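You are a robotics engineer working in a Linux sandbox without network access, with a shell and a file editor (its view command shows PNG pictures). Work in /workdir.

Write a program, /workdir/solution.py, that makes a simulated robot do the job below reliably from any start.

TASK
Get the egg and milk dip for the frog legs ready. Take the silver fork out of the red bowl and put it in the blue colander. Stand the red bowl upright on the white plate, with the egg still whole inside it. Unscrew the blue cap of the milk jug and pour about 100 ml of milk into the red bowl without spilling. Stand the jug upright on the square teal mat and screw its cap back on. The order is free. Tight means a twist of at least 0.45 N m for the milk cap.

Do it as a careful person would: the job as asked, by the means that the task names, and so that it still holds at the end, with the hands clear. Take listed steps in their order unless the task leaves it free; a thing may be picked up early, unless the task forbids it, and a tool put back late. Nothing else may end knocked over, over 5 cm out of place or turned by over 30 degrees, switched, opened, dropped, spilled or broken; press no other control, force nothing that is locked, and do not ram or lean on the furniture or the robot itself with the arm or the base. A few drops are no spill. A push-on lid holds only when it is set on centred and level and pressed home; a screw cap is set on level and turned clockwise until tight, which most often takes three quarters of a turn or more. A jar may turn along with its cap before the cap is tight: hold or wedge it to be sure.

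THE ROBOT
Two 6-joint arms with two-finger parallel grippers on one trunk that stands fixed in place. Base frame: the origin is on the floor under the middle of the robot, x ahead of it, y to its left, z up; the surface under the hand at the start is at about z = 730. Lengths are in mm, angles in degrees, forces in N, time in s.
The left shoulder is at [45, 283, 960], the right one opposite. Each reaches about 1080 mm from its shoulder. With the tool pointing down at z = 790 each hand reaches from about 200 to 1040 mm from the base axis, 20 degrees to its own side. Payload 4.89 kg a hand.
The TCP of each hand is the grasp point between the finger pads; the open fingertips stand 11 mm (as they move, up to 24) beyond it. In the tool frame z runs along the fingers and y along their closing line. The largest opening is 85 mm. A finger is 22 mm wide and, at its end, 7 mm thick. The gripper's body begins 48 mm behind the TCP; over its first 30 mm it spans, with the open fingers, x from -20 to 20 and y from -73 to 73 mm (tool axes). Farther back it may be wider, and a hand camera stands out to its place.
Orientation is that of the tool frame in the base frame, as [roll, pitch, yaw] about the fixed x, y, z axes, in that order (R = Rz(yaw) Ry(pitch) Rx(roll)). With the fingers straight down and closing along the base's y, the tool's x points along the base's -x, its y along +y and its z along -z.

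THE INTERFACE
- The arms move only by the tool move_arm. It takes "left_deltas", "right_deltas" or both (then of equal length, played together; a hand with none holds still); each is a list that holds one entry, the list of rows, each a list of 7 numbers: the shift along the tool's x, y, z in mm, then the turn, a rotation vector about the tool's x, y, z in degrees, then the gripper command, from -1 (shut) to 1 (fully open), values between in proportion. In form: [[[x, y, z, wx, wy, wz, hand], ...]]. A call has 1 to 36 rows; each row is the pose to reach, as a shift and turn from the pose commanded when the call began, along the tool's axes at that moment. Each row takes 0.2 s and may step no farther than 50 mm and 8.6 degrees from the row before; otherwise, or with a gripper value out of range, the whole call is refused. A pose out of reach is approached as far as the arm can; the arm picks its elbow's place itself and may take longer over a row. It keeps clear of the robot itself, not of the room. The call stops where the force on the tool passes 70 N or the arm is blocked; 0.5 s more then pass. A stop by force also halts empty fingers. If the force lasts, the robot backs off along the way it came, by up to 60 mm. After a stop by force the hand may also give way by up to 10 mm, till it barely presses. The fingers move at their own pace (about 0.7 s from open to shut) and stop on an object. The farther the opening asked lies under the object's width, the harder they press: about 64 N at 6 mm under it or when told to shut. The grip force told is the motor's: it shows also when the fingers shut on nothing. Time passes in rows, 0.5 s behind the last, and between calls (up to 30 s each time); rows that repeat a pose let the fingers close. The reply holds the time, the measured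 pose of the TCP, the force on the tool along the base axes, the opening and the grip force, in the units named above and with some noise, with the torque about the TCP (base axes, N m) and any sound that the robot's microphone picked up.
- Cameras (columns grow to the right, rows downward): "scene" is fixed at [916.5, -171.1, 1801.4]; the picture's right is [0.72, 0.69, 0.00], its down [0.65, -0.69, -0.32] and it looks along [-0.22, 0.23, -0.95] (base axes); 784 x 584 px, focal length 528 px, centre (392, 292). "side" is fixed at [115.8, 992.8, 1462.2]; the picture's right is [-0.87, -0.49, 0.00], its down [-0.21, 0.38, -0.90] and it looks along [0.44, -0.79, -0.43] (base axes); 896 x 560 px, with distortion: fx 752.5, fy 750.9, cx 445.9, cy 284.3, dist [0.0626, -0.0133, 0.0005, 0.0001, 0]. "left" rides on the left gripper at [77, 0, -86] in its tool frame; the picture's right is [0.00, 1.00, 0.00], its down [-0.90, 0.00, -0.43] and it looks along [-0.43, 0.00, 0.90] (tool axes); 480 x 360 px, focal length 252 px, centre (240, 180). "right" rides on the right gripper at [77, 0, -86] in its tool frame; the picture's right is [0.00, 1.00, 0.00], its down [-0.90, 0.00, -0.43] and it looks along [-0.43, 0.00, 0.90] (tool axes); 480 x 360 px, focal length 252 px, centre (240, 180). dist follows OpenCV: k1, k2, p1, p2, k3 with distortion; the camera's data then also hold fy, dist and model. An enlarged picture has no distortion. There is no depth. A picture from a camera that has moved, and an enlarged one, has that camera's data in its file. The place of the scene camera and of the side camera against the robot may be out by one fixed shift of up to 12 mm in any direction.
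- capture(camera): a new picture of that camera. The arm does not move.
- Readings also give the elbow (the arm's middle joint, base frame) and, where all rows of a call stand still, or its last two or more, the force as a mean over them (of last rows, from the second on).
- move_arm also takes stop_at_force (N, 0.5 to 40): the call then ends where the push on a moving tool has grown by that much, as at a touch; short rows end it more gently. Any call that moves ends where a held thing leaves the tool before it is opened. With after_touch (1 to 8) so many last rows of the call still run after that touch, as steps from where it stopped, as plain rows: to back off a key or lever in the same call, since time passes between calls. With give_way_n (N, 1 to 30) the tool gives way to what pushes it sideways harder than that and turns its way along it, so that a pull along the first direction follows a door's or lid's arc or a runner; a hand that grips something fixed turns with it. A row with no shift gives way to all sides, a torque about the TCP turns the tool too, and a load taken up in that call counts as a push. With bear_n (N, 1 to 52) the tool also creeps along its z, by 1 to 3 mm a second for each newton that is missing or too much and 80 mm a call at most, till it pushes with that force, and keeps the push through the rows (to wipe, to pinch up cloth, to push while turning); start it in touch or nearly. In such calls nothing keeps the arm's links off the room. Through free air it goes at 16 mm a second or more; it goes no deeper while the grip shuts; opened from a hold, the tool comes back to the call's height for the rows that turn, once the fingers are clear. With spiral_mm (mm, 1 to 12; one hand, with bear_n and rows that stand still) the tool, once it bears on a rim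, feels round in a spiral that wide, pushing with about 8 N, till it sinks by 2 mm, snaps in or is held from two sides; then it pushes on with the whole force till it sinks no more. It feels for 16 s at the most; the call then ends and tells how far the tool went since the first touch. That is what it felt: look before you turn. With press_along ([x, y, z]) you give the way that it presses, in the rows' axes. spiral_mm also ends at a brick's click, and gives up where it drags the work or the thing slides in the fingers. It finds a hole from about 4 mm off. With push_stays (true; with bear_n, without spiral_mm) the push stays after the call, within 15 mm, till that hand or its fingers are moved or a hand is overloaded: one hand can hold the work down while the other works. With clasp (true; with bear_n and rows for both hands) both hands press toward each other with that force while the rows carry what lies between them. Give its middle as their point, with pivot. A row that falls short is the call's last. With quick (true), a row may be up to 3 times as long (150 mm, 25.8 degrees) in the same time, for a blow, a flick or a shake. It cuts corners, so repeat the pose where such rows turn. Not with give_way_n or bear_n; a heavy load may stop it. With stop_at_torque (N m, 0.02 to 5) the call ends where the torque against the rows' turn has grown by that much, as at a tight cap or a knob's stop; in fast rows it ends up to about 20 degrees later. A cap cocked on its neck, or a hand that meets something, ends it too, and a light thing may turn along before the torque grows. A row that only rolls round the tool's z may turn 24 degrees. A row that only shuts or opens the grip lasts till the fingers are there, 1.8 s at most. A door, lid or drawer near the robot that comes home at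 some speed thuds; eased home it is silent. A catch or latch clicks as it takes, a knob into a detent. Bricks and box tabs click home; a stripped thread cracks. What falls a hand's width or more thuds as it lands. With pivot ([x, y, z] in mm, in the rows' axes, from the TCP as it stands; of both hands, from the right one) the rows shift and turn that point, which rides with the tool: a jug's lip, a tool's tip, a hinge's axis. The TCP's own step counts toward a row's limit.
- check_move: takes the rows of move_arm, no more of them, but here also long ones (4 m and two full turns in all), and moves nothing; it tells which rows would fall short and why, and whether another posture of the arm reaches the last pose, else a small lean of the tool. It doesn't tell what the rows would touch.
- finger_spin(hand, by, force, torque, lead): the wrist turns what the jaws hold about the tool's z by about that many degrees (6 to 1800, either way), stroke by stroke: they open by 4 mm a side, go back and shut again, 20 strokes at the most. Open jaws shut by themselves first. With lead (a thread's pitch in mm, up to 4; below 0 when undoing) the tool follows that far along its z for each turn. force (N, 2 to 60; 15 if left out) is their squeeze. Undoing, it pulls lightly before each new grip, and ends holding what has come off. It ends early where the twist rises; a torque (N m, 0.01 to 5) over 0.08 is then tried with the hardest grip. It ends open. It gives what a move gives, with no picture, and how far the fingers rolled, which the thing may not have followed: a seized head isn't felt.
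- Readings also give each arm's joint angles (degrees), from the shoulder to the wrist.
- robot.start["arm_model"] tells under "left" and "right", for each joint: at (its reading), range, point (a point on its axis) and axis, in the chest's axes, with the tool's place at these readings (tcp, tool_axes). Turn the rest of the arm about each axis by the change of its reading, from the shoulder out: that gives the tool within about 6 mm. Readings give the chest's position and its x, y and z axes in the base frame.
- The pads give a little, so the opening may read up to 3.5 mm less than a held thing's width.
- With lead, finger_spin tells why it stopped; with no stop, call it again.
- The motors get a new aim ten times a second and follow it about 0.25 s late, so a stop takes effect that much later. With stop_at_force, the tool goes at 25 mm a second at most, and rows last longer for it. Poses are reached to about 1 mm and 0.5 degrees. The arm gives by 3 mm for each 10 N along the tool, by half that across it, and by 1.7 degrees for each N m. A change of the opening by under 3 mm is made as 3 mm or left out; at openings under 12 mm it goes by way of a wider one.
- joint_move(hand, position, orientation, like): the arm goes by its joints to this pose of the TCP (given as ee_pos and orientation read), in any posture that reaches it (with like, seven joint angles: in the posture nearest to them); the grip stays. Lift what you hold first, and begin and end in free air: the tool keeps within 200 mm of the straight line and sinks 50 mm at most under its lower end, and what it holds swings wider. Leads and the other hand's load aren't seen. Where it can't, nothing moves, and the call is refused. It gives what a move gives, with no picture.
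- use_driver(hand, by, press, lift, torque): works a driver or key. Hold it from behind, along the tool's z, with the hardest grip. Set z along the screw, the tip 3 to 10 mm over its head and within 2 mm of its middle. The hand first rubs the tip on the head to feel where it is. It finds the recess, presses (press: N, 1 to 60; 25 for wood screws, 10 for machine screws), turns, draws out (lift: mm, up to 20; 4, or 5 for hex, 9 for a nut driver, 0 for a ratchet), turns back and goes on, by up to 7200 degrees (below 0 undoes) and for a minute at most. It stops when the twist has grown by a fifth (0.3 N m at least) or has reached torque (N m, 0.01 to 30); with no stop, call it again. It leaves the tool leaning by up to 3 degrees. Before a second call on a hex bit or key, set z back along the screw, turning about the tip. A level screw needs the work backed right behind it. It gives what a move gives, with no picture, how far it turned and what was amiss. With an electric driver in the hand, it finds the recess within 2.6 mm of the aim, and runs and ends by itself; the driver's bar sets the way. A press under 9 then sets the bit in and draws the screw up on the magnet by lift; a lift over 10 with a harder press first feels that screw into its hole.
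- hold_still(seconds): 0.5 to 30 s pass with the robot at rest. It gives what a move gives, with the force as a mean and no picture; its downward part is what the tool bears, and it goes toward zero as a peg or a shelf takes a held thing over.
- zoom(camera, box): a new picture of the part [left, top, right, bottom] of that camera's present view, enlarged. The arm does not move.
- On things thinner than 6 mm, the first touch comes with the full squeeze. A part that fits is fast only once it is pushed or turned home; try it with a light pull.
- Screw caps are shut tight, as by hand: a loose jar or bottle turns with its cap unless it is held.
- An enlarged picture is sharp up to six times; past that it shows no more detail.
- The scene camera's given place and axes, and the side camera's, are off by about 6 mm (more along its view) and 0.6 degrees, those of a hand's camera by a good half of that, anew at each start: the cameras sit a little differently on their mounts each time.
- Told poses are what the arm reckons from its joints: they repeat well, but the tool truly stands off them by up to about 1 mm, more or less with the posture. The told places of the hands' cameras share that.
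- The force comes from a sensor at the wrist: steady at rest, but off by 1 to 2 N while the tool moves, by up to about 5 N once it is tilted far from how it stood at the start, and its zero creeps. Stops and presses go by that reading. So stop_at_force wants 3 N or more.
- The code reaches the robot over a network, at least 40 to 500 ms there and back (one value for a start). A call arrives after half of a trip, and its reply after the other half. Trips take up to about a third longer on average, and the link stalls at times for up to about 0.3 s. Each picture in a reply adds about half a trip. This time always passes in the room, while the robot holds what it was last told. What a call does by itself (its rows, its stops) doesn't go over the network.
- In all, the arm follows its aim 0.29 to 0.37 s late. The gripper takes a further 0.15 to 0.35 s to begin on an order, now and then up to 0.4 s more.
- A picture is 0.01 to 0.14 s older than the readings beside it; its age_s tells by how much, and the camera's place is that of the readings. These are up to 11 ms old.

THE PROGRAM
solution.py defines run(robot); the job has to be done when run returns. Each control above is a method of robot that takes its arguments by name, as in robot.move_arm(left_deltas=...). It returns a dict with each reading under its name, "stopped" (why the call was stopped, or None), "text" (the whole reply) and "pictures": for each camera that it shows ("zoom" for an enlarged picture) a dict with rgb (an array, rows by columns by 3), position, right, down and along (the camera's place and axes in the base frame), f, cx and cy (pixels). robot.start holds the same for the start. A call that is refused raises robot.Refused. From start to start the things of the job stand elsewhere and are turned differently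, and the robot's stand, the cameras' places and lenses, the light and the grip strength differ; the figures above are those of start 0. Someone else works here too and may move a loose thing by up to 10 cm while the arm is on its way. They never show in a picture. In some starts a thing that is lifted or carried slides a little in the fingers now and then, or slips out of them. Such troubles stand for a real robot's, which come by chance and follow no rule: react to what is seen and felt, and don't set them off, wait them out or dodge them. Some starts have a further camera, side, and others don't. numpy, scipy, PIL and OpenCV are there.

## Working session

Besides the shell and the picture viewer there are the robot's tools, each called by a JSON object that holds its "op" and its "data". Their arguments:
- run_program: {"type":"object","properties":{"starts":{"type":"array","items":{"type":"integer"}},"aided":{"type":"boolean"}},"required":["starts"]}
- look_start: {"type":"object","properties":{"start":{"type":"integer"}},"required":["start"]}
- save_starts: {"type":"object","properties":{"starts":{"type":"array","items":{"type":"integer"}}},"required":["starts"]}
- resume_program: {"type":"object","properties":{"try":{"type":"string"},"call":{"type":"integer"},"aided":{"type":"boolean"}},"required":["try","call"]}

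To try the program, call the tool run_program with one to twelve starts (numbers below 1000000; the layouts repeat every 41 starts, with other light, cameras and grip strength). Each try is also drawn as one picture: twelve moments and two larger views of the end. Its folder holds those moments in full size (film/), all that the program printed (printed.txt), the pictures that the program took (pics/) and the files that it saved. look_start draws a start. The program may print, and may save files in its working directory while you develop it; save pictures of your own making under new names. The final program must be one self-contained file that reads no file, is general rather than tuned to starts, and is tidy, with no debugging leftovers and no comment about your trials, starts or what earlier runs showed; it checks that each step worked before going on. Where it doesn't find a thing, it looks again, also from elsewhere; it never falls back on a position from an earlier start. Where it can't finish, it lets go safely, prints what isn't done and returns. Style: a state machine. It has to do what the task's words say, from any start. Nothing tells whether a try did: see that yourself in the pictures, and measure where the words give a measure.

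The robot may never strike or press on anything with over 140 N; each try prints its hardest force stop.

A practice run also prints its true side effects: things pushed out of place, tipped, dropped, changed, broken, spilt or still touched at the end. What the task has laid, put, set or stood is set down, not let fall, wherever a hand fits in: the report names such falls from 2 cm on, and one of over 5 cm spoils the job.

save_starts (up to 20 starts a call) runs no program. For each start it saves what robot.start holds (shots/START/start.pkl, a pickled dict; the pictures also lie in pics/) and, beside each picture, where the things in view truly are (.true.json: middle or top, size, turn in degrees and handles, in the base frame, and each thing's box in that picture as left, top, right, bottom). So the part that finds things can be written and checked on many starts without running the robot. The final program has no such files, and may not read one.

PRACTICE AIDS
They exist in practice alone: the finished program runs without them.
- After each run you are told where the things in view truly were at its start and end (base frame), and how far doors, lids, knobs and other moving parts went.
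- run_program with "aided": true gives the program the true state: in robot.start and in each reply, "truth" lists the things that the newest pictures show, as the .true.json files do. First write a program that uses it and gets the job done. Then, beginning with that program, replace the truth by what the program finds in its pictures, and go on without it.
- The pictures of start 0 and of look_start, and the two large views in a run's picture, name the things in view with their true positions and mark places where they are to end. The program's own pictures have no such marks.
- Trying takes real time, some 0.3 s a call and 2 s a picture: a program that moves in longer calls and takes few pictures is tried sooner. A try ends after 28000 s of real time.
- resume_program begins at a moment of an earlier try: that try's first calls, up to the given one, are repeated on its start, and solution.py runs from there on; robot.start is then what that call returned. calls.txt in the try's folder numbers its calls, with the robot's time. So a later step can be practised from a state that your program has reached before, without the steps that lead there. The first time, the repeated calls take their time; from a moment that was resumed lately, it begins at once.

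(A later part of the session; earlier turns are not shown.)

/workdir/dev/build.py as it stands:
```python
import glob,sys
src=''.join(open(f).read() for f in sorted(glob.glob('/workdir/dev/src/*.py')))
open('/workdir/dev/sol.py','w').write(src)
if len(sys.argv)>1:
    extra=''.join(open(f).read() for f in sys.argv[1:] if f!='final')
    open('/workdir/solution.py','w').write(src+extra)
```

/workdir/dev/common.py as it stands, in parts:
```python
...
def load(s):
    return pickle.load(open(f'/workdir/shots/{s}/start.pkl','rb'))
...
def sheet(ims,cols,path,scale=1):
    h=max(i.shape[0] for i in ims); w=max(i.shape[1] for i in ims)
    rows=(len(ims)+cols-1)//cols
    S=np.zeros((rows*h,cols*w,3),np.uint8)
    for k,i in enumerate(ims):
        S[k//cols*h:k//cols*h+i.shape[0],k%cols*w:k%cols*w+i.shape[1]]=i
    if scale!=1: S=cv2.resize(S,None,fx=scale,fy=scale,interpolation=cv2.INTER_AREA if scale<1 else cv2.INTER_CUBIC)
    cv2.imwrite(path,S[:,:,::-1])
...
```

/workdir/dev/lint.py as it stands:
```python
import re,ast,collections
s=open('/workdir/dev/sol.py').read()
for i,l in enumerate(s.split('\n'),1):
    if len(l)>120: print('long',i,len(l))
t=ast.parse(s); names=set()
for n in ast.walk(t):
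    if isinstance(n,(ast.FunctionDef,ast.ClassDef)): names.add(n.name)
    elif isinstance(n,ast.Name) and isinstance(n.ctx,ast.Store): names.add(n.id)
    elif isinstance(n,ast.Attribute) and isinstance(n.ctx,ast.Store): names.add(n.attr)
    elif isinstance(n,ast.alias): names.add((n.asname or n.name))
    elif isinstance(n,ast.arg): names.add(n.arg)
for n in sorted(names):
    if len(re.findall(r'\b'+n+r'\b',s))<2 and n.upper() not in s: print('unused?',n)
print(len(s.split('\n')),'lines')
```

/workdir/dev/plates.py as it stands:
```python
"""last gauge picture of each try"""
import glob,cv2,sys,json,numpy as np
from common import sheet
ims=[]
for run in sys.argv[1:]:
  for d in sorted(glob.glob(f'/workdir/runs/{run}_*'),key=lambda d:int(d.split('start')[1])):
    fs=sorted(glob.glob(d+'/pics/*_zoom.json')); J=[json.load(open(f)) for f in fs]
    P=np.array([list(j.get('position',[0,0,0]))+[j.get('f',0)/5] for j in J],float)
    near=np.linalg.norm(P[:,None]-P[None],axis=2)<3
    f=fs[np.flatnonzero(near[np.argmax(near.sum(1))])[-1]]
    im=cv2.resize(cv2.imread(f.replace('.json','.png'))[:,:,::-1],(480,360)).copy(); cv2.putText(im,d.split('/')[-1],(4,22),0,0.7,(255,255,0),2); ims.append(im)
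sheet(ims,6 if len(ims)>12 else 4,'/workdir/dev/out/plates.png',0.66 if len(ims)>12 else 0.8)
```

{"op": "run_program", "data": {"starts": [91,103,104,105,106,107,108,109,110,111,112,113]}}

```text
start 91: the program ran to its end; ended at 567 s after 278 calls; force stops 0; side effects: none; picture: runs/049_start91/film.png
truly, at the start (base frame, mm): fork middle [894.0, -245.0, 877.0], turned 85.0 degrees; colander middle [870.0, 41.0, 780.0], turned -90.0 degrees; red bowl middle [907.0, -270.0, 861.0], turned -90.0 degrees; dinner plate middle [433.0, -73.0, 742.0], turned 87.0 degrees; milk jug middle [906.0, 232.0, 854.0], turned -66.0 degrees; silicone trivet middle [366.0, 206.0, 732.0], turned -168.0 degrees; dial middle [560.0, 400.0, 778.0], turned to 0.0 degrees (shut 0.0, open 355.0); kitchen timer middle [560.0, 400.0, 747.0], turned -90.0 degrees; milk cap middle [906.0, 232.0, 973.0], turned -66.0 degrees; heat knob middle [635.0, -440.0, 772.0], turned to 0.0 degrees (shut 0.0, open 240.0)
truly, at the end (base frame, mm): fork middle [862.0, 40.0, 762.0], turned -164.0 degrees; colander middle [869.0, 39.0, 780.0], turned -89.0 degrees; red bowl middle [433.0, -72.0, 775.0], turned -89.0 degrees; dinner plate middle [433.0, -73.0, 742.0], turned 87.0 degrees; milk jug middle [376.0, 208.0, 858.0], turned -73.0 degrees; silicone trivet middle [367.0, 206.0, 732.0], turned -168.0 degrees; milk cap middle [376.0, 208.0, 977.0], turned 163.0 degrees; hot plate plug middle [550.0, -662.0, 812.0], turned 180.0 degrees; tongs middle [335.0, -415.0, 745.0], turned -90.0 degrees
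truly, parts that move: dial turns from 0 (shut) to 355 (open) degrees: 0 at the start, 0 to 0 on the way, 0 at the end; heat knob turns from 0 (shut) to 240 (open) degrees: 0 at the start, 0 to 0 on the way, 0 at the end; kitchen scale tare button slides from 0 (shut) to 2 (open) mm: -0 at the start, -0 to -0 on the way, -0 at the end
Poured about 94 ml.
RETURN_JUG: the jug doesn't stand on the middle of the mat
The dip is ready.

start 103: the program ran to its end; ended at 501 s after 255 calls; force stops 0; side effects: none; picture: runs/049_start103/film.png
truly, at the start (base frame, mm): fork middle [845.0, -295.0, 877.0], turned 85.0 degrees; colander middle [820.0, -9.0, 780.0], turned -90.0 degrees; red bowl middle [857.0, -320.0, 861.0], turned -90.0 degrees; dinner plate middle [372.0, -88.0, 742.0], turned 30.0 degrees; milk jug middle [856.0, 182.0, 854.0], turned -66.0 degrees; silicone trivet middle [705.0, 204.0, 732.0], turned 0.0 degrees
truly, at the end (base frame, mm): fork middle [810.0, -9.0, 762.0], turned -166.0 degrees; colander middle [817.0, -10.0, 780.0], turned -90.0 degrees; red bowl middle [372.0, -89.0, 775.0], turned -92.0 degrees; dinner plate middle [372.0, -88.0, 742.0], turned 30.0 degrees; milk jug middle [703.0, 198.0, 858.0], turned -101.0 degrees; silicone trivet middle [705.0, 204.0, 732.0], turned 0.0 degrees; hot plate plug middle [500.0, -712.0, 812.0], turned -180.0 degrees; tongs middle [285.0, -465.0, 745.0], turned -90.0 degrees; kitchen scale tare button middle [484.0, 465.0, 749.0], slid to -0.0 (shut 0.0, open 2.0)
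truly, parts that move: kitchen scale tare button slides from 0 (shut) to 2 (open) mm: -0 at the start, -0 to -0 on the way, -0 at the end; dial turns from 0 (shut) to 355 (open) degrees: 0 at the start, 0 to 0 on the way, 0 at the end; heat knob turns from 0 (shut) to 240 (open) degrees: 0 at the start, 0 to 0 on the way, 0 at the end
Poured about 92 ml.
The dip is ready.

start 104: the program ran to its end; ended at 527 s after 309 calls; force stops 0; side effects: none; picture: runs/049_start104/film.png
truly, at the start (base frame, mm): fork middle [945.0, -195.0, 877.0], turned 85.0 degrees; colander middle [920.0, 91.0, 780.0], turned -90.0 degrees; red bowl middle [957.0, -220.0, 861.0], turned -90.0 degrees; dinner plate middle [550.0, -208.0, 742.0], turned -2.0 degrees; milk jug middle [956.0, 282.0, 854.0], turned -66.0 degrees; silicone trivet middle [693.0, 159.0, 732.0], turned 176.0 degrees; dial middle [610.0, 450.0, 778.0], turned to 0.0 degrees (shut 0.0, open 355.0); kitchen timer middle [610.0, 450.0, 747.0], turned -90.0 degrees; milk cap middle [956.0, 282.0, 973.0], turned -66.0 degrees
truly, at the end (base frame, mm): fork middle [912.0, 93.0, 762.0], turned -165.0 degrees; colander middle [919.0, 91.0, 780.0], turned -90.0 degrees; red bowl middle [550.0, -209.0, 775.0], turned -86.0 degrees; dinner plate middle [550.0, -208.0, 742.0], turned -2.0 degrees; milk jug middle [696.0, 157.0, 858.0], turned -108.0 degrees; silicone trivet middle [692.0, 159.0, 732.0], turned 175.0 degrees; hot plate plug middle [600.0, -612.0, 812.0], turned -180.0 degrees
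truly, parts that move: dial turns from 0 (shut) to 355 (open) degrees: 0 at the start, 0 to 0 on the way, 0 at the end; heat knob turns from 0 (shut) to 240 (open) degrees: 0 at the start, 0 to 0 on the way, 0 at the end
Poured about 98 ml.
The dip is ready.

start 105: the program ran to its end; ended at 499 s after 251 calls; force stops 0; side effects: none; picture: runs/049_start105/film.png
truly, at the start (base frame, mm): fork middle [844.0, -345.0, 877.0], turned 85.0 degrees; colander middle [820.0, -59.0, 780.0], turned -90.0 degrees; red bowl middle [857.0, -370.0, 861.0], turned -90.0 degrees; dinner plate middle [465.0, -248.0, 742.0], turned 170.0 degrees; milk jug middle [856.0, 132.0, 854.0], turned -66.0 degrees; silicone trivet middle [424.0, 9.0, 732.0], turned 99.0 degrees
truly, at the end (base frame, mm): fork middle [811.0, -59.0, 763.0], turned -165.0 degrees; colander middle [819.0, -60.0, 780.0], turned -89.0 degrees; red bowl middle [465.0, -248.0, 775.0], turned -93.0 degrees; dinner plate middle [465.0, -248.0, 742.0], turned 170.0 degrees; milk jug middle [429.0, 2.0, 858.0], turned -105.0 degrees; silicone trivet middle [424.0, 8.0, 732.0], turned 99.0 degrees; tongs middle [285.0, -515.0, 745.0], turned -90.0 degrees
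truly, parts that move: dial turns from 0 (shut) to 355 (open) degrees: 0 at the start, 0 to 0 on the way, 0 at the end; heat knob turns from 0 (shut) to 240 (open) degrees: 0 at the start, 0 to 0 on the way, 0 at the end; kitchen scale tare button slides from 0 (shut) to 2 (open) mm: -0 at the start, -0 to -0 on the way, -0 at the end
Poured about 94 ml.
The dip is ready.

start 106: the program ran to its end; ended at 518 s after 247 calls; force stops 0; side effects: none; picture: runs/049_start106/film.png
truly, at the start (base frame, mm): fork middle [845.0, -245.0, 877.0], turned 85.0 degrees; colander middle [820.0, 41.0, 780.0], turned -90.0 degrees; red bowl middle [857.0, -270.0, 861.0], turned -90.0 degrees; dinner plate middle [402.0, -122.0, 742.0], turned -65.0 degrees; milk jug middle [856.0, 232.0, 854.0], turned -66.0 degrees; silicone trivet middle [359.0, 139.0, 732.0], turned 20.0 degrees; milk cap middle [856.0, 232.0, 973.0], turned -66.0 degrees; dial middle [510.0, 400.0, 778.0], turned to 0.0 degrees (shut 0.0, open 355.0)
truly, at the end (base frame, mm): fork middle [811.0, 41.0, 762.0], turned -166.0 degrees; colander middle [819.0, 41.0, 780.0], turned -90.0 degrees; red bowl middle [402.0, -122.0, 775.0], turned -90.0 degrees; dinner plate middle [402.0, -122.0, 742.0], turned -65.0 degrees; milk jug middle [365.0, 139.0, 858.0], turned -74.0 degrees; silicone trivet middle [359.0, 139.0, 732.0], turned 20.0 degrees; hot plate plug middle [500.0, -662.0, 812.0], turned -180.0 degrees; milk cap middle [365.0, 138.0, 977.0], turned -164.0 degrees; dial middle [510.0, 400.0, 778.0], turned to 0.0 degrees (shut 0.0, open 355.0); kitchen scale tare button middle [484.0, 515.0, 749.0], slid to -0.0 (shut 0.0, open 2.0); tongs middle [285.0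, -415.0, 745.0], turned -90.0 degrees
truly, parts that move: dial turns from 0 (shut) to 355 (open) degrees: 0 at the start, 0 to 0 on the way, 0 at the end; kitchen scale tare button slides from 0 (shut) to 2 (open) mm: -0 at the start, -0 to -0 on the way, -0 at the end; heat knob turns from 0 (shut) to 240 (open) degrees: 0 at the start, 0 to 0 on the way, 0 at the end
Poured about 94 ml.
The dip is ready.

start 107: the program ran to its end; ended at 584 s after 253 calls; force stops 0; side effects: none; picture: runs/049_start107/film.png
truly, at the start (base frame, mm): fork middle [844.0, -195.0, 877.0], turned 85.0 degrees; colander middle [820.0, 91.0, 780.0], turned -90.0 degrees; red bowl middle [857.0, -220.0, 861.0], turned -90.0 degrees; dinner plate middle [386.0, -44.0, 742.0], turned -100.0 degrees; milk jug middle [856.0, 282.0, 854.0], turned -66.0 degrees; silicone trivet middle [518.0, 222.0, 732.0], turned 11.0 degrees; milk cap middle [856.0, 282.0, 973.0], turned -66.0 degrees; heat knob middle [585.0, -390.0, 772.0], turned to 0.0 degrees (shut 0.0, open 240.0)
truly, at the end (base frame, mm): fork middle [814.0, 94.0, 761.0], turned -165.0 degrees; colander middle [819.0, 91.0, 780.0], turned -89.0 degrees; red bowl middle [386.0, -44.0, 775.0], turned -87.0 degrees; dinner plate middle [386.0, -44.0, 742.0], turned -100.0 degrees; milk jug middle [522.0, 218.0, 858.0], turned -95.0 degrees; silicone trivet middle [519.0, 221.0, 732.0], turned 11.0 degrees; milk cap middle [522.0, 218.0, 977.0], turned 177.0 degrees; hot plate plug middle [500.0, -612.0, 812.0], turned 180.0 degrees; dial middle [510.0, 450.0, 778.0], turned to 0.0 degrees (shut 0.0, open 355.0); kitchen scale tare button middle [484.0, 565.0, 749.0], slid to -0.0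 (shut 0.0, open 2.0)
truly, parts that move: heat knob turns from 0 (shut) to 240 (open) degrees: 0 at the start, 0 to 0 on the way, 0 at the end; dial turns from 0 (shut) to 355 (open) degrees: 0 at the start, 0 to 0 on the way, 0 at the end; kitchen scale tare button slides from 0 (shut) to 2 (open) mm: -0 at the start, -0 to -0 on the way, -0 at the end
Poured about 97 ml.
The dip is ready.

start 108: the program ran to its end; ended at 512 s after 257 calls; force stops 0; side effects: none; picture: runs/049_start108/film.png
truly, at the start (base frame, mm): fork middle [844.0, -345.0, 877.0], turned 85.0 degrees; colander middle [820.0, -59.0, 780.0], turned -90.0 degrees; red bowl middle [857.0, -370.0, 861.0], turned -90.0 degrees; dinner plate middle [463.0, -226.0, 742.0], turned -107.0 degrees; milk jug middle [856.0, 132.0, 854.0], turned -66.0 degrees; silicone trivet middle [593.0, 50.0, 732.0], turned -36.0 degrees; milk cap middle [856.0, 132.0, 973.0], turned -66.0 degrees; dial middle [510.0, 300.0, 778.0], turned to 0.0 degrees (shut 0.0, open 355.0); cast iron skillet middle [857.0, -329.0, 844.0], turned 73.0 degrees; heat knob middle [585.0, -540.0, 772.0], turned to 0.0 degrees (shut 0.0, open 240.0); kitchen timer middle [510.0, 300.0, 747.0], turned -90.0 degrees
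truly, at the end (base frame, mm): fork middle [812.0, -58.0, 761.0], turned -164.0 degrees; colander middle [818.0, -60.0, 780.0], turned -89.0 degrees; red bowl middle [464.0, -227.0, 775.0], turned -93.0 degrees; dinner plate middle [463.0, -226.0, 742.0], turned -107.0 degrees; milk jug middle [592.0, 47.0, 858.0], turned -104.0 degrees; silicone trivet middle [593.0, 49.0, 732.0], turned -36.0 degrees; tongs middle [285.0, -515.0, 745.0], turned -90.0 degrees; hot plate plug middle [500.0, -762.0, 812.0], turned 180.0 degrees
truly, parts that move: dial turns from 0 (shut) to 355 (open) degrees: 0 at the start, 0 to 0 on the way, 0 at the end; heat knob turns from 0 (shut) to 240 (open) degrees: 0 at the start, 0 to 0 on the way, 0 at the end; kitchen scale tare button slides from 0 (shut) to 2 (open) mm: -0 at the start, -0 to -0 on the way, -0 at the end
Poured about 96 ml.
The dip is ready.

start 109: the program ran to its end; ended at 625 s after 246 calls; force stops 0; side effects: none; picture: runs/049_start109/film.png
truly, at the start (base frame, mm): fork middle [844.0, -245.0, 877.0], turned 85.0 degrees; colander middle [820.0, 41.0, 780.0], turned -90.0 degrees; red bowl middle [857.0, -270.0, 861.0], turned -90.0 degrees; dinner plate middle [472.0, -136.0, 742.0], turned 174.0 degrees; milk jug middle [856.0, 232.0, 854.0], turned -66.0 degrees; silicone trivet middle [407.0, 112.0, 732.0], turned 148.0 degrees; heat knob middle [585.0, -440.0, 772.0], turned to 0.0 degrees (shut 0.0, open 240.0); cast iron skillet middle [857.0, -229.0, 844.0], turned 73.0 degrees; hot plate middle [770.0, -325.0, 774.0], turned -90.0 degrees; egg middle [886.0, -269.0, 849.0], turned 172.0 degrees
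truly, at the end (base frame, mm): fork middle [814.0, 40.0, 762.0], turned -166.0 degrees; colander middle [820.0, 40.0, 780.0], turned -89.0 degrees; red bowl middle [471.0, -136.0, 775.0], turned -89.0 degrees; dinner plate middle [472.0, -136.0, 742.0], turned 174.0 degrees; milk jug middle [408.0, 107.0, 858.0], turned -78.0 degrees; silicone trivet middle [406.0, 111.0, 732.0], turned 148.0 degrees; hot plate plug middle [500.0, -662.0, 812.0], turned 180.0 degrees; dial middle [510.0, 400.0, 778.0], turned to 0.0 degrees (shut 0.0, open 355.0); kitchen scale tare button middle [484.0, 515.0, 749.0], slid to -0.0 (shut 0.0, open 2.0); tongs middle [285.0, -415.0, 745.0], turned -90.0 degrees
truly, parts that move: heat knob turns from 0 (shut) to 240 (open) degrees: 0 at the start, 0 to 0 on the way, 0 at the end; dial turns from 0 (shut) to 355 (open) degrees: 0 at the start, 0 to 0 on the way, 0 at the end; kitchen scale tare button slides from 0 (shut) to 2 (open) mm: -0 at the start, -0 to -0 on the way, -0 at the end
Poured about 100 ml.
The dip is ready.

start 110: the program ran to its end; ended at 520 s after 254 calls; force stops 0; side effects: none; picture: runs/049_start110/film.png
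truly, at the start (base frame, mm): fork middle [944.0, -245.0, 877.0], turned 85.0 degrees; colander middle [920.0, 41.0, 780.0], turned -90.0 degrees; red bowl middle [957.0, -270.0, 861.0], turned -90.0 degrees; dinner plate middle [473.0, -103.0, 742.0], turned -176.0 degrees; milk jug middle [956.0, 232.0, 854.0], turned -66.0 degrees; silicone trivet middle [649.0, 97.0, 732.0], turned 71.0 degrees; dial middle [610.0, 400.0, 778.0], turned to 0.0 degrees (shut 0.0, open 355.0); kitchen timer middle [610.0, 400.0, 747.0], turned -90.0 degrees
truly, at the end (base frame, mm): fork middle [912.0, 42.0, 761.0], turned -165.0 degrees; colander middle [917.0, 40.0, 780.0], turned -90.0 degrees; red bowl middle [473.0, -102.0, 775.0], turned -89.0 degrees; dinner plate middle [473.0, -103.0, 742.0], turned -176.0 degrees; milk jug middle [646.0, 96.0, 858.0], turned -105.0 degrees; silicone trivet middle [649.0, 97.0, 732.0], turned 71.0 degrees; tongs middle [385.0, -415.0, 745.0], turned -90.0 degrees
truly, parts that move: dial turns from 0 (shut) to 355 (open) degrees: 0 at the start, 0 to 0 on the way, 0 at the end; heat knob turns from 0 (shut) to 240 (open) degrees: 0 at the start, 0 to 0 on the way, 0 at the end
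Poured about 94 ml.
The dip is ready.

start 111: the program ran to its end; ended at 518 s after 246 calls; force stops 0; side effects: none; picture: runs/049_start111/film.png
truly, at the start (base frame, mm): fork middle [894.0, -295.0, 877.0], turned 85.0 degrees; colander middle [870.0, -9.0, 780.0], turned -90.0 degrees; red bowl middle [907.0, -320.0, 861.0], turned -90.0 degrees; dinner plate middle [461.0, -125.0, 742.0], turned 149.0 degrees; milk jug middle [906.0, 182.0, 854.0], turned -66.0 degrees; silicone trivet middle [491.0, 210.0, 732.0], turned -176.0 degrees; dial middle [560.0, 350.0, 778.0], turned to 0.0 degrees (shut 0.0, open 355.0); kitchen timer middle [560.0, 350.0, 747.0], turned -90.0 degrees; milk cap middle [906.0, 182.0, 973.0], turned -66.0 degrees
truly, at the end (base frame, mm): fork middle [865.0, -9.0, 762.0], turned -164.0 degrees; colander middle [868.0, -10.0, 780.0], turned -88.0 degrees; red bowl middle [461.0, -124.0, 775.0], turned -92.0 degrees; dinner plate middle [461.0, -125.0, 742.0], turned 149.0 degrees; milk jug middle [489.0, 206.0, 858.0], turned -93.0 degrees; silicone trivet middle [491.0, 210.0, 732.0], turned -176.0 degrees; milk cap middle [489.0, 206.0, 977.0], turned 175.0 degrees; tongs middle [335.0, -465.0, 745.0], turned -90.0 degrees; hot plate plug middle [550.0, -712.0, 812.0], turned 180.0 degrees
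truly, parts that move: dial turns from 0 (shut) to 355 (open) degrees: 0 at the start, 0 to 0 on the way, 0 at the end; kitchen scale tare button slides from 0 (shut) to 2 (open) mm: -0 at the start, -0 to -0 on the way, -0 at the end; heat knob turns from 0 (shut) to 240 (open) degrees: 0 at the start, 0 to 0 on the way, 0 at the end
Poured about 96 ml.
The dip is ready.

start 112: the program ran to its end; ended at 554 s after 245 calls; force stops 0; side effects: none; picture: runs/049_start112/film.png
truly, at the start (base frame, mm): fork middle [844.0, -245.0, 877.0], turned 85.0 degrees; colander middle [820.0, 41.0, 780.0], turned -90.0 degrees; red bowl middle [857.0, -270.0, 861.0], turned -90.0 degrees; dinner plate middle [357.0, -121.0, 742.0], turned 32.0 degrees; milk jug middle [856.0, 232.0, 854.0], turned -66.0 degrees; silicone trivet middle [522.0, 253.0, 732.0], turned 73.0 degrees; heat knob middle [585.0, -440.0, 772.0], turned to 0.0 degrees (shut 0.0, open 240.0); cast iron skillet middle [857.0, -229.0, 844.0], turned 73.0 degrees; milk cap middle [856.0, 232.0, 973.0], turned -66.0 degrees; hot plate middle [770.0, -325.0, 774.0], turned -90.0 degrees; egg middle [886.0, -269.0, 849.0], turned 172.0 degrees
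truly, at the end (base frame, mm): fork middle [812.0, 42.0, 761.0], turned -165.0 degrees; colander middle [818.0, 40.0, 780.0], turned -90.0 degrees; red bowl middle [357.0, -122.0, 775.0], turned -89.0 degrees; dinner plate middle [357.0, -121.0, 742.0], turned 32.0 degrees; milk jug middle [524.0, 248.0, 858.0], turned -95.0 degrees; silicone trivet middle [522.0, 253.0, 732.0], turned 73.0 degrees; milk cap middle [524.0, 248.0, 977.0], turned -180.0 degrees; hot plate plug middle [500.0, -662.0, 812.0], turned 180.0 degrees; dial middle [510.0, 400.0, 778.0], turned to 0.0 degrees (shut 0.0, open 355.0); kitchen scale tare button middle [484.0, 515.0, 749.0], slid to -0.0 (shut 0.0, open 2.0); tongs middle [285.0, -415.0, 745.0], turned -90.0 degrees
truly, parts that move: heat knob turns from 0 (shut) to 240 (open) degrees: 0 at the start, 0 to 0 on the way, 0 at the end; dial turns from 0 (shut) to 355 (open) degrees: 0 at the start, 0 to 0 on the way, 0 at the end; kitchen scale tare button slides from 0 (shut) to 2 (open) mm: -0 at the start, -0 to -0 on the way, -0 at the end
Poured about 96 ml.
The dip is ready.

start 113: the program ran to its end; ended at 490 s after 257 calls; force stops 0; side effects: none; picture: runs/049_start113/film.png
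truly, at the start (base frame, mm): fork middle [844.0, -245.0, 877.0], turned 85.0 degrees; colander middle [820.0, 41.0, 780.0], turned -90.0 degrees; red bowl middle [857.0, -270.0, 861.0], turned -90.0 degrees; dinner plate middle [420.0, -103.0, 742.0], turned -2.0 degrees; milk jug middle [856.0, 232.0, 854.0], turned -66.0 degrees; silicone trivet middle [478.0, 237.0, 732.0], turned 15.0 degrees; cast iron skillet middle [857.0, -229.0, 844.0], turned 73.0 degrees; heat knob middle [585.0, -440.0, 772.0], turned to 0.0 degrees (shut 0.0, open 240.0); egg middle [886.0, -269.0, 849.0], turned 172.0 degrees; milk cap middle [856.0, 232.0, 973.0], turned -66.0 degrees; hot plate middle [770.0, -325.0, 774.0], turned -90.0 degrees; dial middle [510.0, 400.0, 778.0], turned to 0.0 degrees (shut 0.0, open 355.0)
truly, at the end (base frame, mm): fork middle [807.0, 40.0, 763.0], turned -167.0 degrees; colander middle [817.0, 40.0, 780.0], turned -91.0 degrees; red bowl middle [419.0, -103.0, 775.0], turned -90.0 degrees; dinner plate middle [420.0, -103.0, 742.0], turned -2.0 degrees; milk jug middle [481.0, 231.0, 858.0], turned -93.0 degrees; silicone trivet middle [478.0, 236.0, 732.0], turned 15.0 degrees; milk cap middle [481.0, 231.0, 977.0], turned 178.0 degrees; hot plate plug middle [500.0, -662.0, 812.0], turned 180.0 degrees; dial middle [510.0, 400.0, 778.0], turned to 0.0 degrees (shut 0.0, open 355.0); kitchen scale tare button middle [484.0, 515.0, 749.0], slid to -0.0 (shut 0.0, open 2.0); tongs middle [285.0, -415.0, 745.0], turned -90.0 degrees
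truly, parts that move: heat knob turns from 0 (shut) to 240 (open) degrees: 0 at the start, 0 to 0 on the way, 0 at the end; dial turns from 0 (shut) to 355 (open) degrees: 0 at the start, 0 to 0 on the way, 0 at the end; kitchen scale tare button slides from 0 (shut) to 2 (open) mm: -0 at the start, -0 to -0 on the way, -0 at the end
Poured about 94 ml.
The dip is ready.
```

```bash
cd /workdir/dev; python3 build.py final; md5sum /workdir/solution.py; python3 plates.py 049
```

```text
45fd7061d37342e801c063e7d5922961  /workdir/solution.py
```

```bash
cd /workdir/runs; grep -H "in fingers\|MOVED\|None" 049_*/seen.txt | sed 's/049_start//; s/\/seen.txt:/ /' | cut -c1-130; echo; tail -32 049_start91/seen.txt | cut -c1-120; echo; cat 049_start104/milk.txt | awk '{printf "%s/%s ", $3, $5}'
```

```text
103 9 left teal mat [702.8, 214.4, 730.0] -> [705.8, 201.4, 730.0] MOVED 13
103 31 right white plate [370.7, -80.1, 730.0] -> [375.8, -92.4, 730.0] MOVED 13
103 49 right red bowl [856.2, -305.3, 836.1] -> [857.5, -319.2, 823.3] MOVED 14
103 101 left jug's cap [855.4, 193.2, 730.0] -> [856.5, 180.4, 730.0] MOVED 13
103 142 scene red bowl [372.5, -87.9, 734.7] -> None 
103 149 jug in fingers score 0.74 swing 0 handle [-0.  0. -2.]
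103 219 jug in fingers score 0.61 swing 1 handle [ 1.9  0.  -4. ]
103 237 cap in fingers score 0.81 [ 0.2 -0.5 -0.6]
104 31 right white plate [545.3, -214.0, 730.0] -> [552.7, -204.0, 730.0] MOVED 12
104 150 jug in fingers score 0.67 swing 0 handle [ 2. -0. -6.]
104 271 jug in fingers score 0.60 swing 4 handle [-0.1  0.  -2. ]
104 290 cap in fingers score 0.65 [ 0.1 -0.4 -0.9]
105 151 jug in fingers score 0.71 swing 1 handle [2. 0. 2.]
105 214 jug in fingers score 0.58 swing 0 handle [ 2.  0. -2.]
105 233 cap in fingers score 0.79 [-0.2 -0.2  5.4]
106 101 left jug's cap [847.6, 222.3, 730.0] -> [857.3, 231.6, 730.0] MOVED 13
106 149 jug in fingers score 0.69 swing 0 handle [-0. -0. -2.]
106 211 jug in fingers score 0.43 swing 0 handle [-0.  0. -6.]
106 229 cap in fingers score 0.85 [ 0.3 -0.5 -0.9]
107 150 jug in fingers score 0.66 swing 1 handle [ 2. -0. -2.]
107 217 jug in fingers score 0.63 swing 0 handle [-0.  0.  0.]
107 235 cap in fingers score 0.80 [ 0.2 -0.1 -0.5]
108 9 left teal mat [573.0, 56.5, 730.0] -> [593.3, 47.8, 730.0] MOVED 22
108 28 scene teal mat [593.2, 49.3, 730.0] -> [573.1, 56.4, 730.0] MOVED 21
108 31 right white plate [445.4, -222.9, 730.0] -> [462.1, -227.0, 730.0] MOVED 17
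108 46 scene white plate [462.7, -226.3, 730.0] -> [445.4, -222.9, 730.0] MOVED 18
108 49 right red bowl [840.1, -361.9, 830.8] -> [856.4, -371.0, 823.2] MOVED 19
108 74 right blue colander [802.5, -50.5, 730.0] -> [819.2, -59.2, 730.0] MOVED 19
108 101 left jug's cap [839.4, 140.6, 730.0] -> [857.2, 131.0, 730.2] MOVED 20
108 150 jug in fingers score 0.69 swing 1 handle [-0.  0.  2.]
108 221 jug in fingers score 0.58 swing 0 handle [-0.  0. -4.]
108 239 cap in fingers score 0.80 [-0.3 -0.9 -2.2]
109 9 left teal mat [411.9, 144.7, 730.0] -> [405.6, 111.7, 730.0] MOVED 34
109 28 scene teal mat [407.3, 111.7, 730.0] -> [412.1, 144.8, 730.0] MOVED 33
109 31 right white plate [477.5, -105.7, 730.0] -> [473.5, -134.5, 730.0] MOVED 29
109 46 scene white plate [472.9, -137.0, 730.0] -> [477.2, -105.6, 730.0] MOVED 32
109 49 right red bowl [859.8, -242.5, 834.3] -> [857.4, -271.2, 823.7] MOVED 29
109 74 right blue colander [827.2, 71.9, 730.0] -> [820.9, 39.8, 730.0] MOVED 33
109 101 left jug's cap [866.7, 261.2, 730.0] -> [856.8, 231.6, 730.3] MOVED 31
109 150 jug in fingers score 0.72 swing 3 handle [-0.1  0.  -2. ]
109 209 jug in fingers score 0.62 swing 4 handle [-0.4  0.  -6. ]
109 227 cap in fingers score 0.80 [ 0.7  0.4 -0.7]
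110 28 scene teal mat [649.2, 96.8, 730.0] -> [661.4, 102.2, 730.0] MOVED 13
110 31 right white plate [484.8, -97.4, 730.0] -> [468.3, -100.5, 730.0] MOVED 17
110 46 scene white plate [472.9, -103.3, 730.0] -> [484.4, -97.3, 730.0] MOVED 13
110 150 jug in fingers score 0.65 swing 0 handle [ -0.   0. -10.]
110 217 jug in fingers score 0.60 swing 0 handle [-0.  0. -4.]
110 236 cap in fingers score 0.76 [-0.9 -0.1  0.5]
111 31 right white plate [456.8, -114.7, 730.0] -> [455.9, -129.1, 730.0] MOVED 14
111 49 right red bowl [898.3, -307.2, 832.4] -> [905.3, -321.2, 823.2] MOVED 16
111 74 right blue colander [861.6, 1.7, 730.0] -> [867.9, -10.5, 730.0] MOVED 14
111 150 jug in fingers score 0.66 swing 0 handle [ 2. -0. -2.]
111 209 jug in fingers score 0.56 swing 0 handle [ -0.  -0. -10.]
111 228 cap in fingers score 0.83 [ 0.2  0.6 -1.1]
112 9 left teal mat [533.2, 238.4, 730.0] -> [523.8, 253.6, 730.0] MOVED 18
112 28 scene teal mat [521.8, 252.9, 730.0] -> [533.4, 238.3, 730.0] MOVED 19
112 31 right white plate [366.2, -132.9, 730.0] -> [356.4, -121.7, 730.0] MOVED 15
112 46 scene white plate [357.0, -120.9, 730.0] -> [366.2, -132.8, 730.0] MOVED 15
112 49 right red bowl [863.4, -285.3, 825.1] -> [857.2, -270.1, 823.4] MOVED 16
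112 74 right blue colander [828.2, 26.4, 730.0] -> [819.4, 41.6, 730.0] MOVED 18
112 101 left jug's cap [865.3, 215.8, 730.0] -> [856.5, 231.7, 730.0] MOVED 18
112 142 scene red bowl [356.8, -121.5, 734.6] -> None 
112 149 jug in fingers score 0.71 swing 0 handle [ 0. -0. -4.]
112 209 jug in fingers score 0.59 swing 0 handle [-0. -0. -0.]
112 227 cap in fingers score 0.78 [0.5 0.3 0.3]
113 49 right red bowl [846.1, -268.6, 829.7] -> [861.0, -272.7, 813.5] MOVED 16
113 150 jug in fingers score 0.69 swing 1 handle [ 0. -0. -2.]
113 221 jug in fingers score 0.61 swing 3 handle [-0.1 -0.  -2. ]
113 239 cap in fingers score 0.76 [-0.3  0.1 -0.5]
91 9 left teal mat [352.1, 191.9, 730.0] -> [365.5, 204.8, 730.0] MOVED 19
91 28 scene teal mat [366.8, 206.1, 730.0] -> [352.4, 191.5, 730.0] MOVED 20
91 31 right white plate [418.3, -85.1, 730.0] -> [433.5, -69.3, 730.0] MOVED 22
91 46 scene white plate [432.7, -73.1, 730.0] -> [418.1, -85.0, 730.0] MOVED 19
91 49 right red bowl [889.6, -279.7, 828.6] -> [906.9, -270.4, 823.0] MOVED 20
91 74 right blue colander [852.1, 29.3, 730.0] -> [869.8, 41.0, 730.0] MOVED 21
91 101 left jug's cap [890.5, 215.8, 730.0] -> [907.2, 231.9, 730.5] MOVED 23
91 152 jug in fingers score 0.68 swing 1 handle [ 1.9  0.  -4. ]
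91 210 jug in fingers score 0.47 swing 2 handle [  0.3  -0.  -10. ]
91 218 left jug's mouth [366.7, 207.6, 734.0] -> [371.4, 223.8, 734.0] MOVED 17
91 240 jug in fingers score 0.50 swing 2 handle [ 0.2  0.  -6. ]
91 260 cap in fingers score 0.80 [-0.6 -0.4  1.5]

120 left teal mat [366.8, 206.1, 730.0] -> [366.5, 207.7, 730.0] 
123 left jug's cap [367.2, 206.5, 734.0] -> [367.3, 206.4, 734.7] 
124 left jug's cap [367.3, 206.4, 734.7] -> [367.3, 206.4, 734.7] 
127 left jug's cap [367.3, 206.4, 734.7] -> [367.2, 206.5, 734.7] 
131 left jug's cap [367.2, 206.5, 734.7] -> [368.1, 206.1, 735.0] 
133 left jug's cap [368.1, 206.1, 735.0] -> [368.2, 206.0, 734.4] 
142 left jug's mouth [368.2, 206.0, 734.4] -> [365.9, 206.9, 734.0] 
144 scene red bowl [433.4, -72.2, 734.1] -> [431.9, -69.7, 730.0] 
149 left red bowl [433.4, -72.2, 734.1] -> [434.9, -72.8, 736.7] 
150 left red bowl [434.9, -72.8, 736.7] -> [434.6, -72.7, 737.1] 
152 jug in fingers score 0.68 swing 1 handle [ 1.9  0.  -4. ]
203 scene teal mat [366.5, 207.7, 730.0] -> [367.0, 204.9, 730.0] 
209 left teal mat [366.5, 207.7, 730.0] -> [366.4, 207.0, 730.0] 
210 jug in fingers score 0.47 swing 2 handle [  0.3  -0.  -10. ]
215 left teal mat [366.4, 207.0, 730.0] -> [366.3, 207.4, 730.0] 
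218 left jug's mouth [366.7, 207.6, 734.0] -> [371.4, 223.8, 734.0] MOVED 17
225 left jug's mouth [371.4, 223.8, 734.0] -> [371.4, 223.5, 734.0] 
228 left jug's mouth [371.4, 223.5, 734.0] -> [371.3, 223.6, 734.0] 
233 scene teal mat [366.3, 207.4, 730.0] -> [367.3, 205.5, 730.0] 
239 left teal mat [366.3, 207.4, 730.0] -> [366.6, 207.0, 730.0] 
240 jug in fingers score 0.50 swing 2 handle [ 0.2  0.  -6. ]
245 left teal mat [366.6, 207.0, 730.0] -> [366.7, 207.3, 730.0] 
248 left jug's mouth [367.7, 207.1, 734.0] -> [370.9, 213.6, 734.0] 
250 left jug's mouth [370.9, 213.6, 734.0] -> [371.1, 213.4, 734.0] 
253 left jug's mouth [371.1, 213.4, 734.0] -> [371.1, 213.5, 734.0] 
258 left jug's mouth [371.1, 213.5, 734.0] -> [372.0, 213.1, 734.0] 
260 cap in fingers score 0.80 [-0.6 -0.4  1.5]
271 left jug's cap [372.0, 213.1, 734.0] -> [376.3, 207.9, 734.6] 
275 scene red bowl [434.6, -72.7, 737.1] -> [431.8, -69.7, 730.0] 
276 scene white plate [433.7, -73.6, 730.0] -> [432.7, -71.8, 730.0] 
277 scene jug's cap [376.3, 207.9, 734.6] -> [378.8, 210.0, 730.0] 
278 scene teal mat [366.7, 207.3, 730.0] -> [367.5, 205.5, 730.0] 

59.9/0.0 84.8/0.0 85.7/0.0 86.1/0.0 87.4/0.0 88.0/0.0 89.1/0.0 89.5/0.0 90.4/0.0 90.9/0.0 92.2/0.0 92.9/0.0 93.4/8.0 93.4/12.6 93.4/12.3 94.0/13.0 94.5/15.9 94.5/16.8 94.5/19.0 94.5/18.7 94.7/19.6 94.7/20.8 85.2/20.9 94.9/20.8 94.8/20.7 94.9/20.8 94.9/20.8 95.5/20.7 95.5/20.6 96.1/20.6 96.1/20.6 96.7/20.8 96.7/20.6 96.8/20.6 96.7/20.4 96.9/20.4 97.0/20.4 97.6/20.4 97.5/20.4 98.1/20.4 98.1/20.4 98.7/20.4 98.7/20.4 98.4/20.4 98.4/20.4 99.7/20.4 99.6/20.4 99.6/20.5 99.6/20.8 99.6/20.9 99.6/20.8 100.8/21.0 100.8/21.6 90.2/21.8 
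```

View /workdir/dev/out/plates.png

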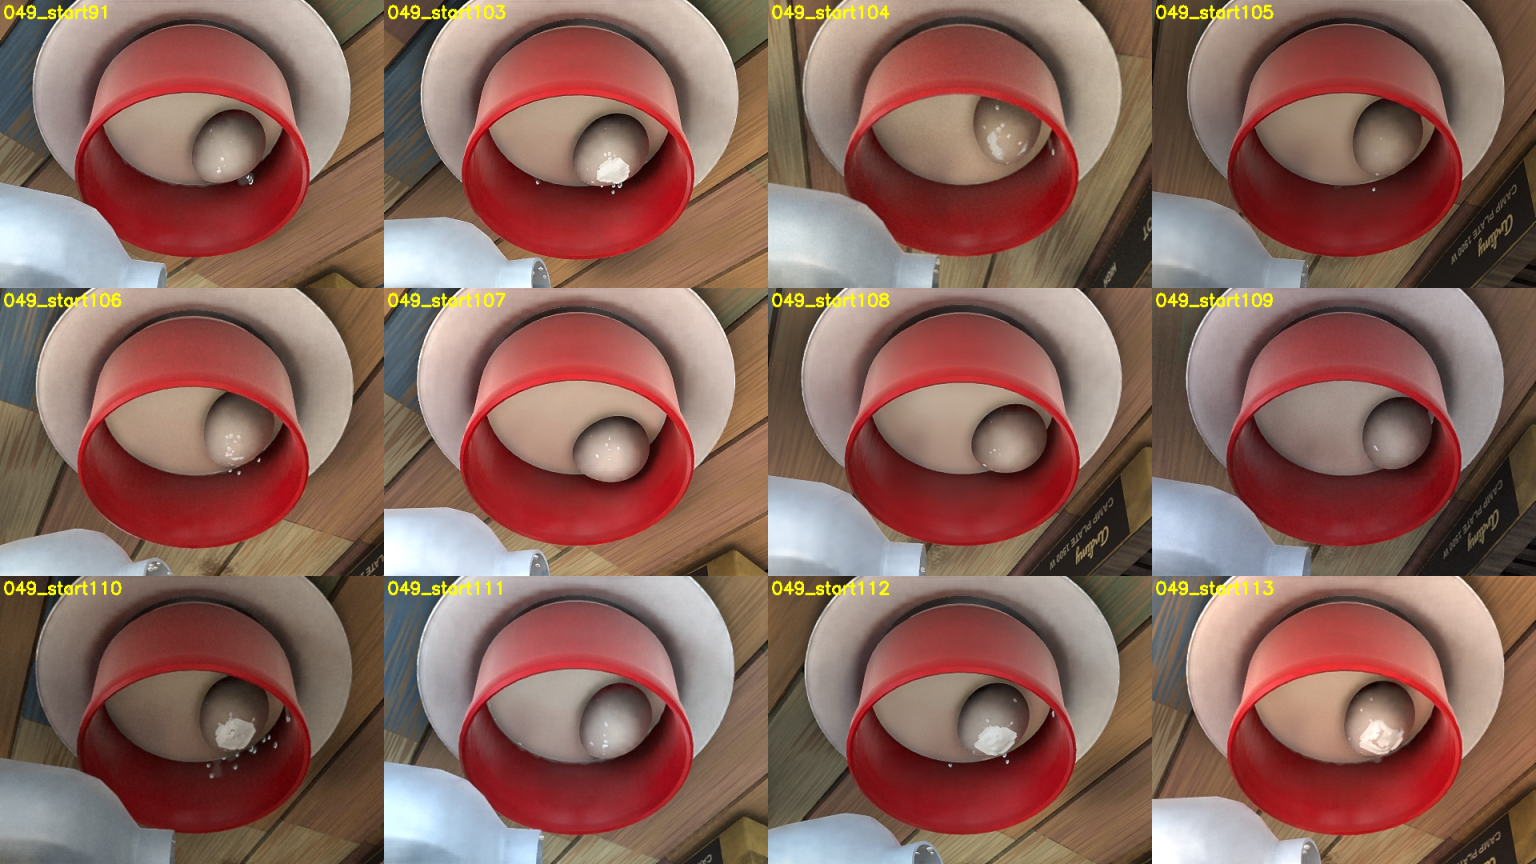

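```bash
cd /workdir/dev; grep "gauge" /workdir/runs/049_start104/log.txt | awk '{printf "%s ", $1}'; python3 - <<'E'
import pickle,cv2,numpy as np,re
from common import sheet
d='/workdir/runs/049_start104'
ns=[int(l.split()[0]) for l in open(d+'/log.txt') if 'gauge' in l]
M=[l.split() for l in open(d+'/milk.txt')]
ims=[]
for k in (12,14,17,20,21,22,24,28,32,38,42,46,49,51,53,54):
    if k>=len(ns): continue
    p,_,_=pickle.load(open(f'{d}/v{ns[k]:03d}.pkl','rb'))
    im=cv2.resize(np.asarray(p['rgb'],np.uint8),(480,360)).copy(); cv2.putText(im,f'{k} t{M[k][2]} l{M[k][4]}',(4,22),0,0.7,(255,255,0),2); ims.append(im)
sheet(ims,4,'/workdir/dev/out/s104.png',0.8)
E
for d in /workdir/runs/049_*; do echo -n "${d##*start}: "; awk '$5>0 && !s {s=$3} {if($3>m)m=$3} END{print "onset",s,"max",m,"level",$5}' $d/milk.txt; done
```

```text
151 154 156 158 160 162 164 166 168 170 172 174 176 178 180 182 184 186 188 190 192 194 197 200 202 204 206 208 210 212 214 216 218 220 222 224 226 228 230 232 234 236 238 240 242 244 246 248 250 252 254 256 258 261 103: onset 93.4 max 96.6 level 21.2
104: onset 93.4 max 100.8 level 21.8
105: onset 94.4 max 96.1 level 21.4
106: onset 93.0 max 94.5 level 21.4
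107: onset 92.0 max 94.5 level 21.7
108: onset 95.9 max 97.5 level 21.6
109: onset 92.9 max 94.4 level 22.0
110: onset 93.6 max 96.3 level 21.4
111: onset 94.0 max 95.6 level 21.6
112: onset 92.0 max 94.2 level 21.6
113: onset 94.4 max 96.9 level 21.4
91: onset 92.2 max 93.7 level 21.4
```

View /workdir/dev/out/s104.png

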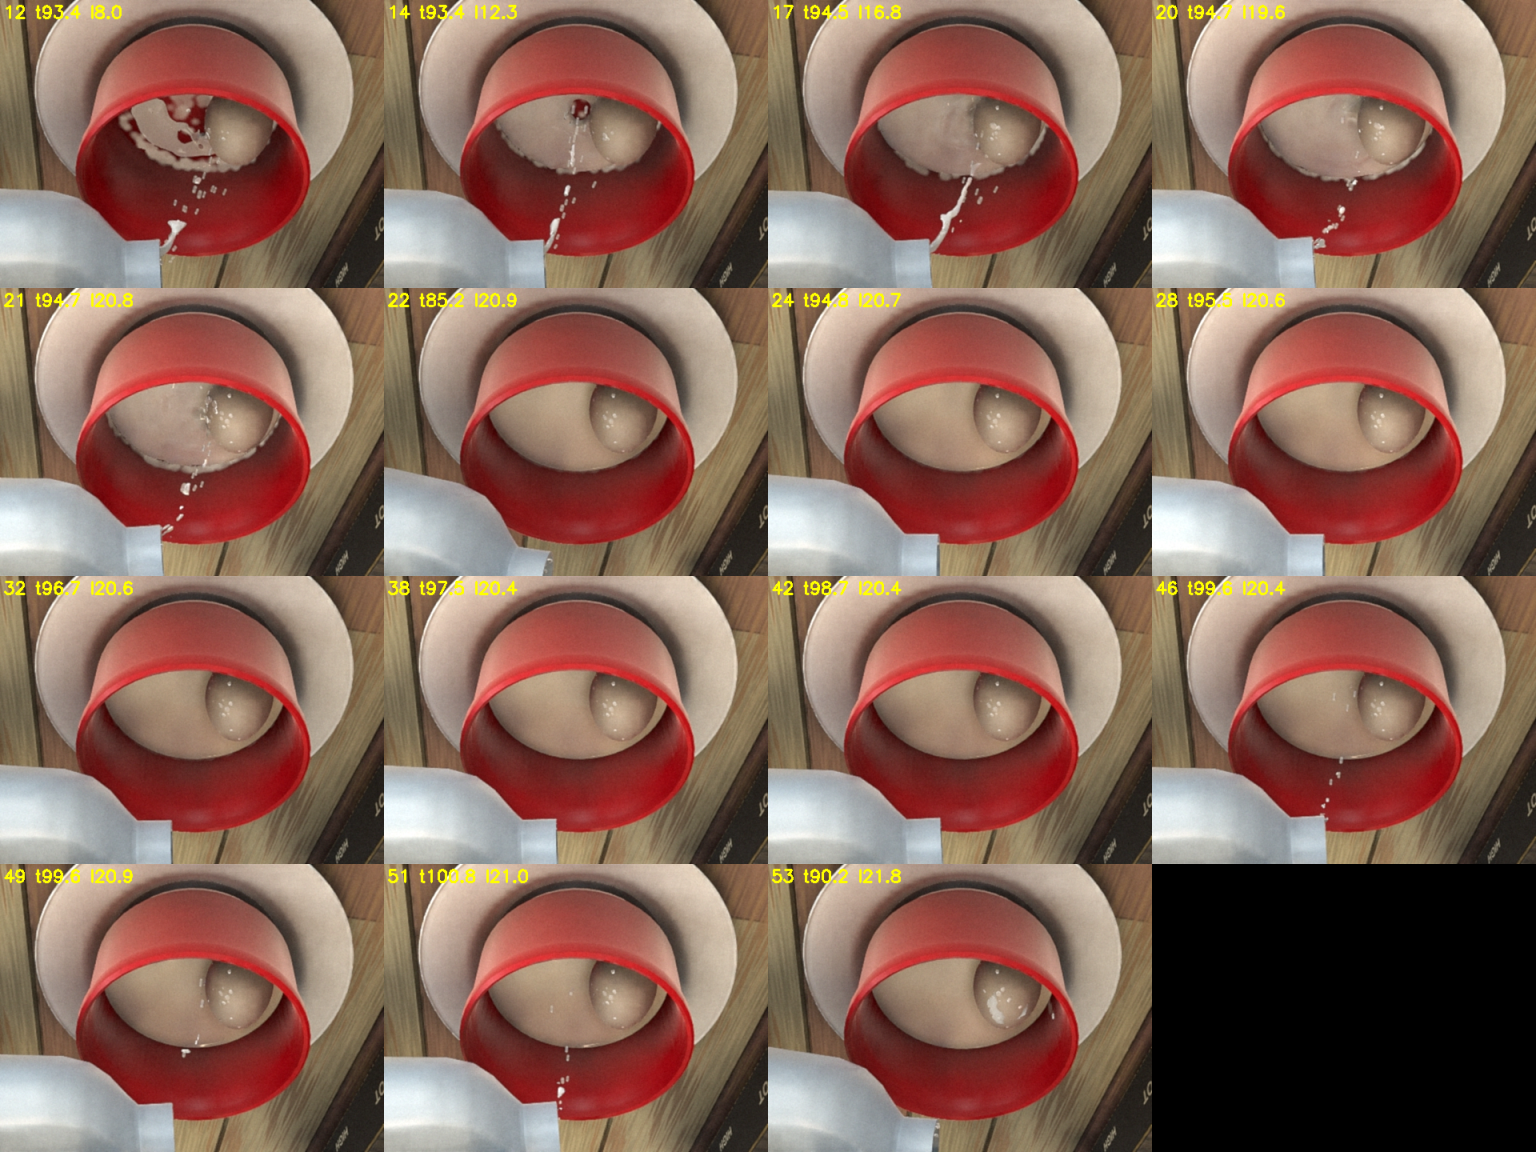

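```bash
cd /workdir/dev; python3 build.py final; python3 lint.py; cmp /workdir/solution.py solution_048.py && echo same; grep -nE "open\(|pickle|import os|truth|start [0-9]" /workdir/solution.py
```

```text
unused? __matmul__
1624 lines
same
```

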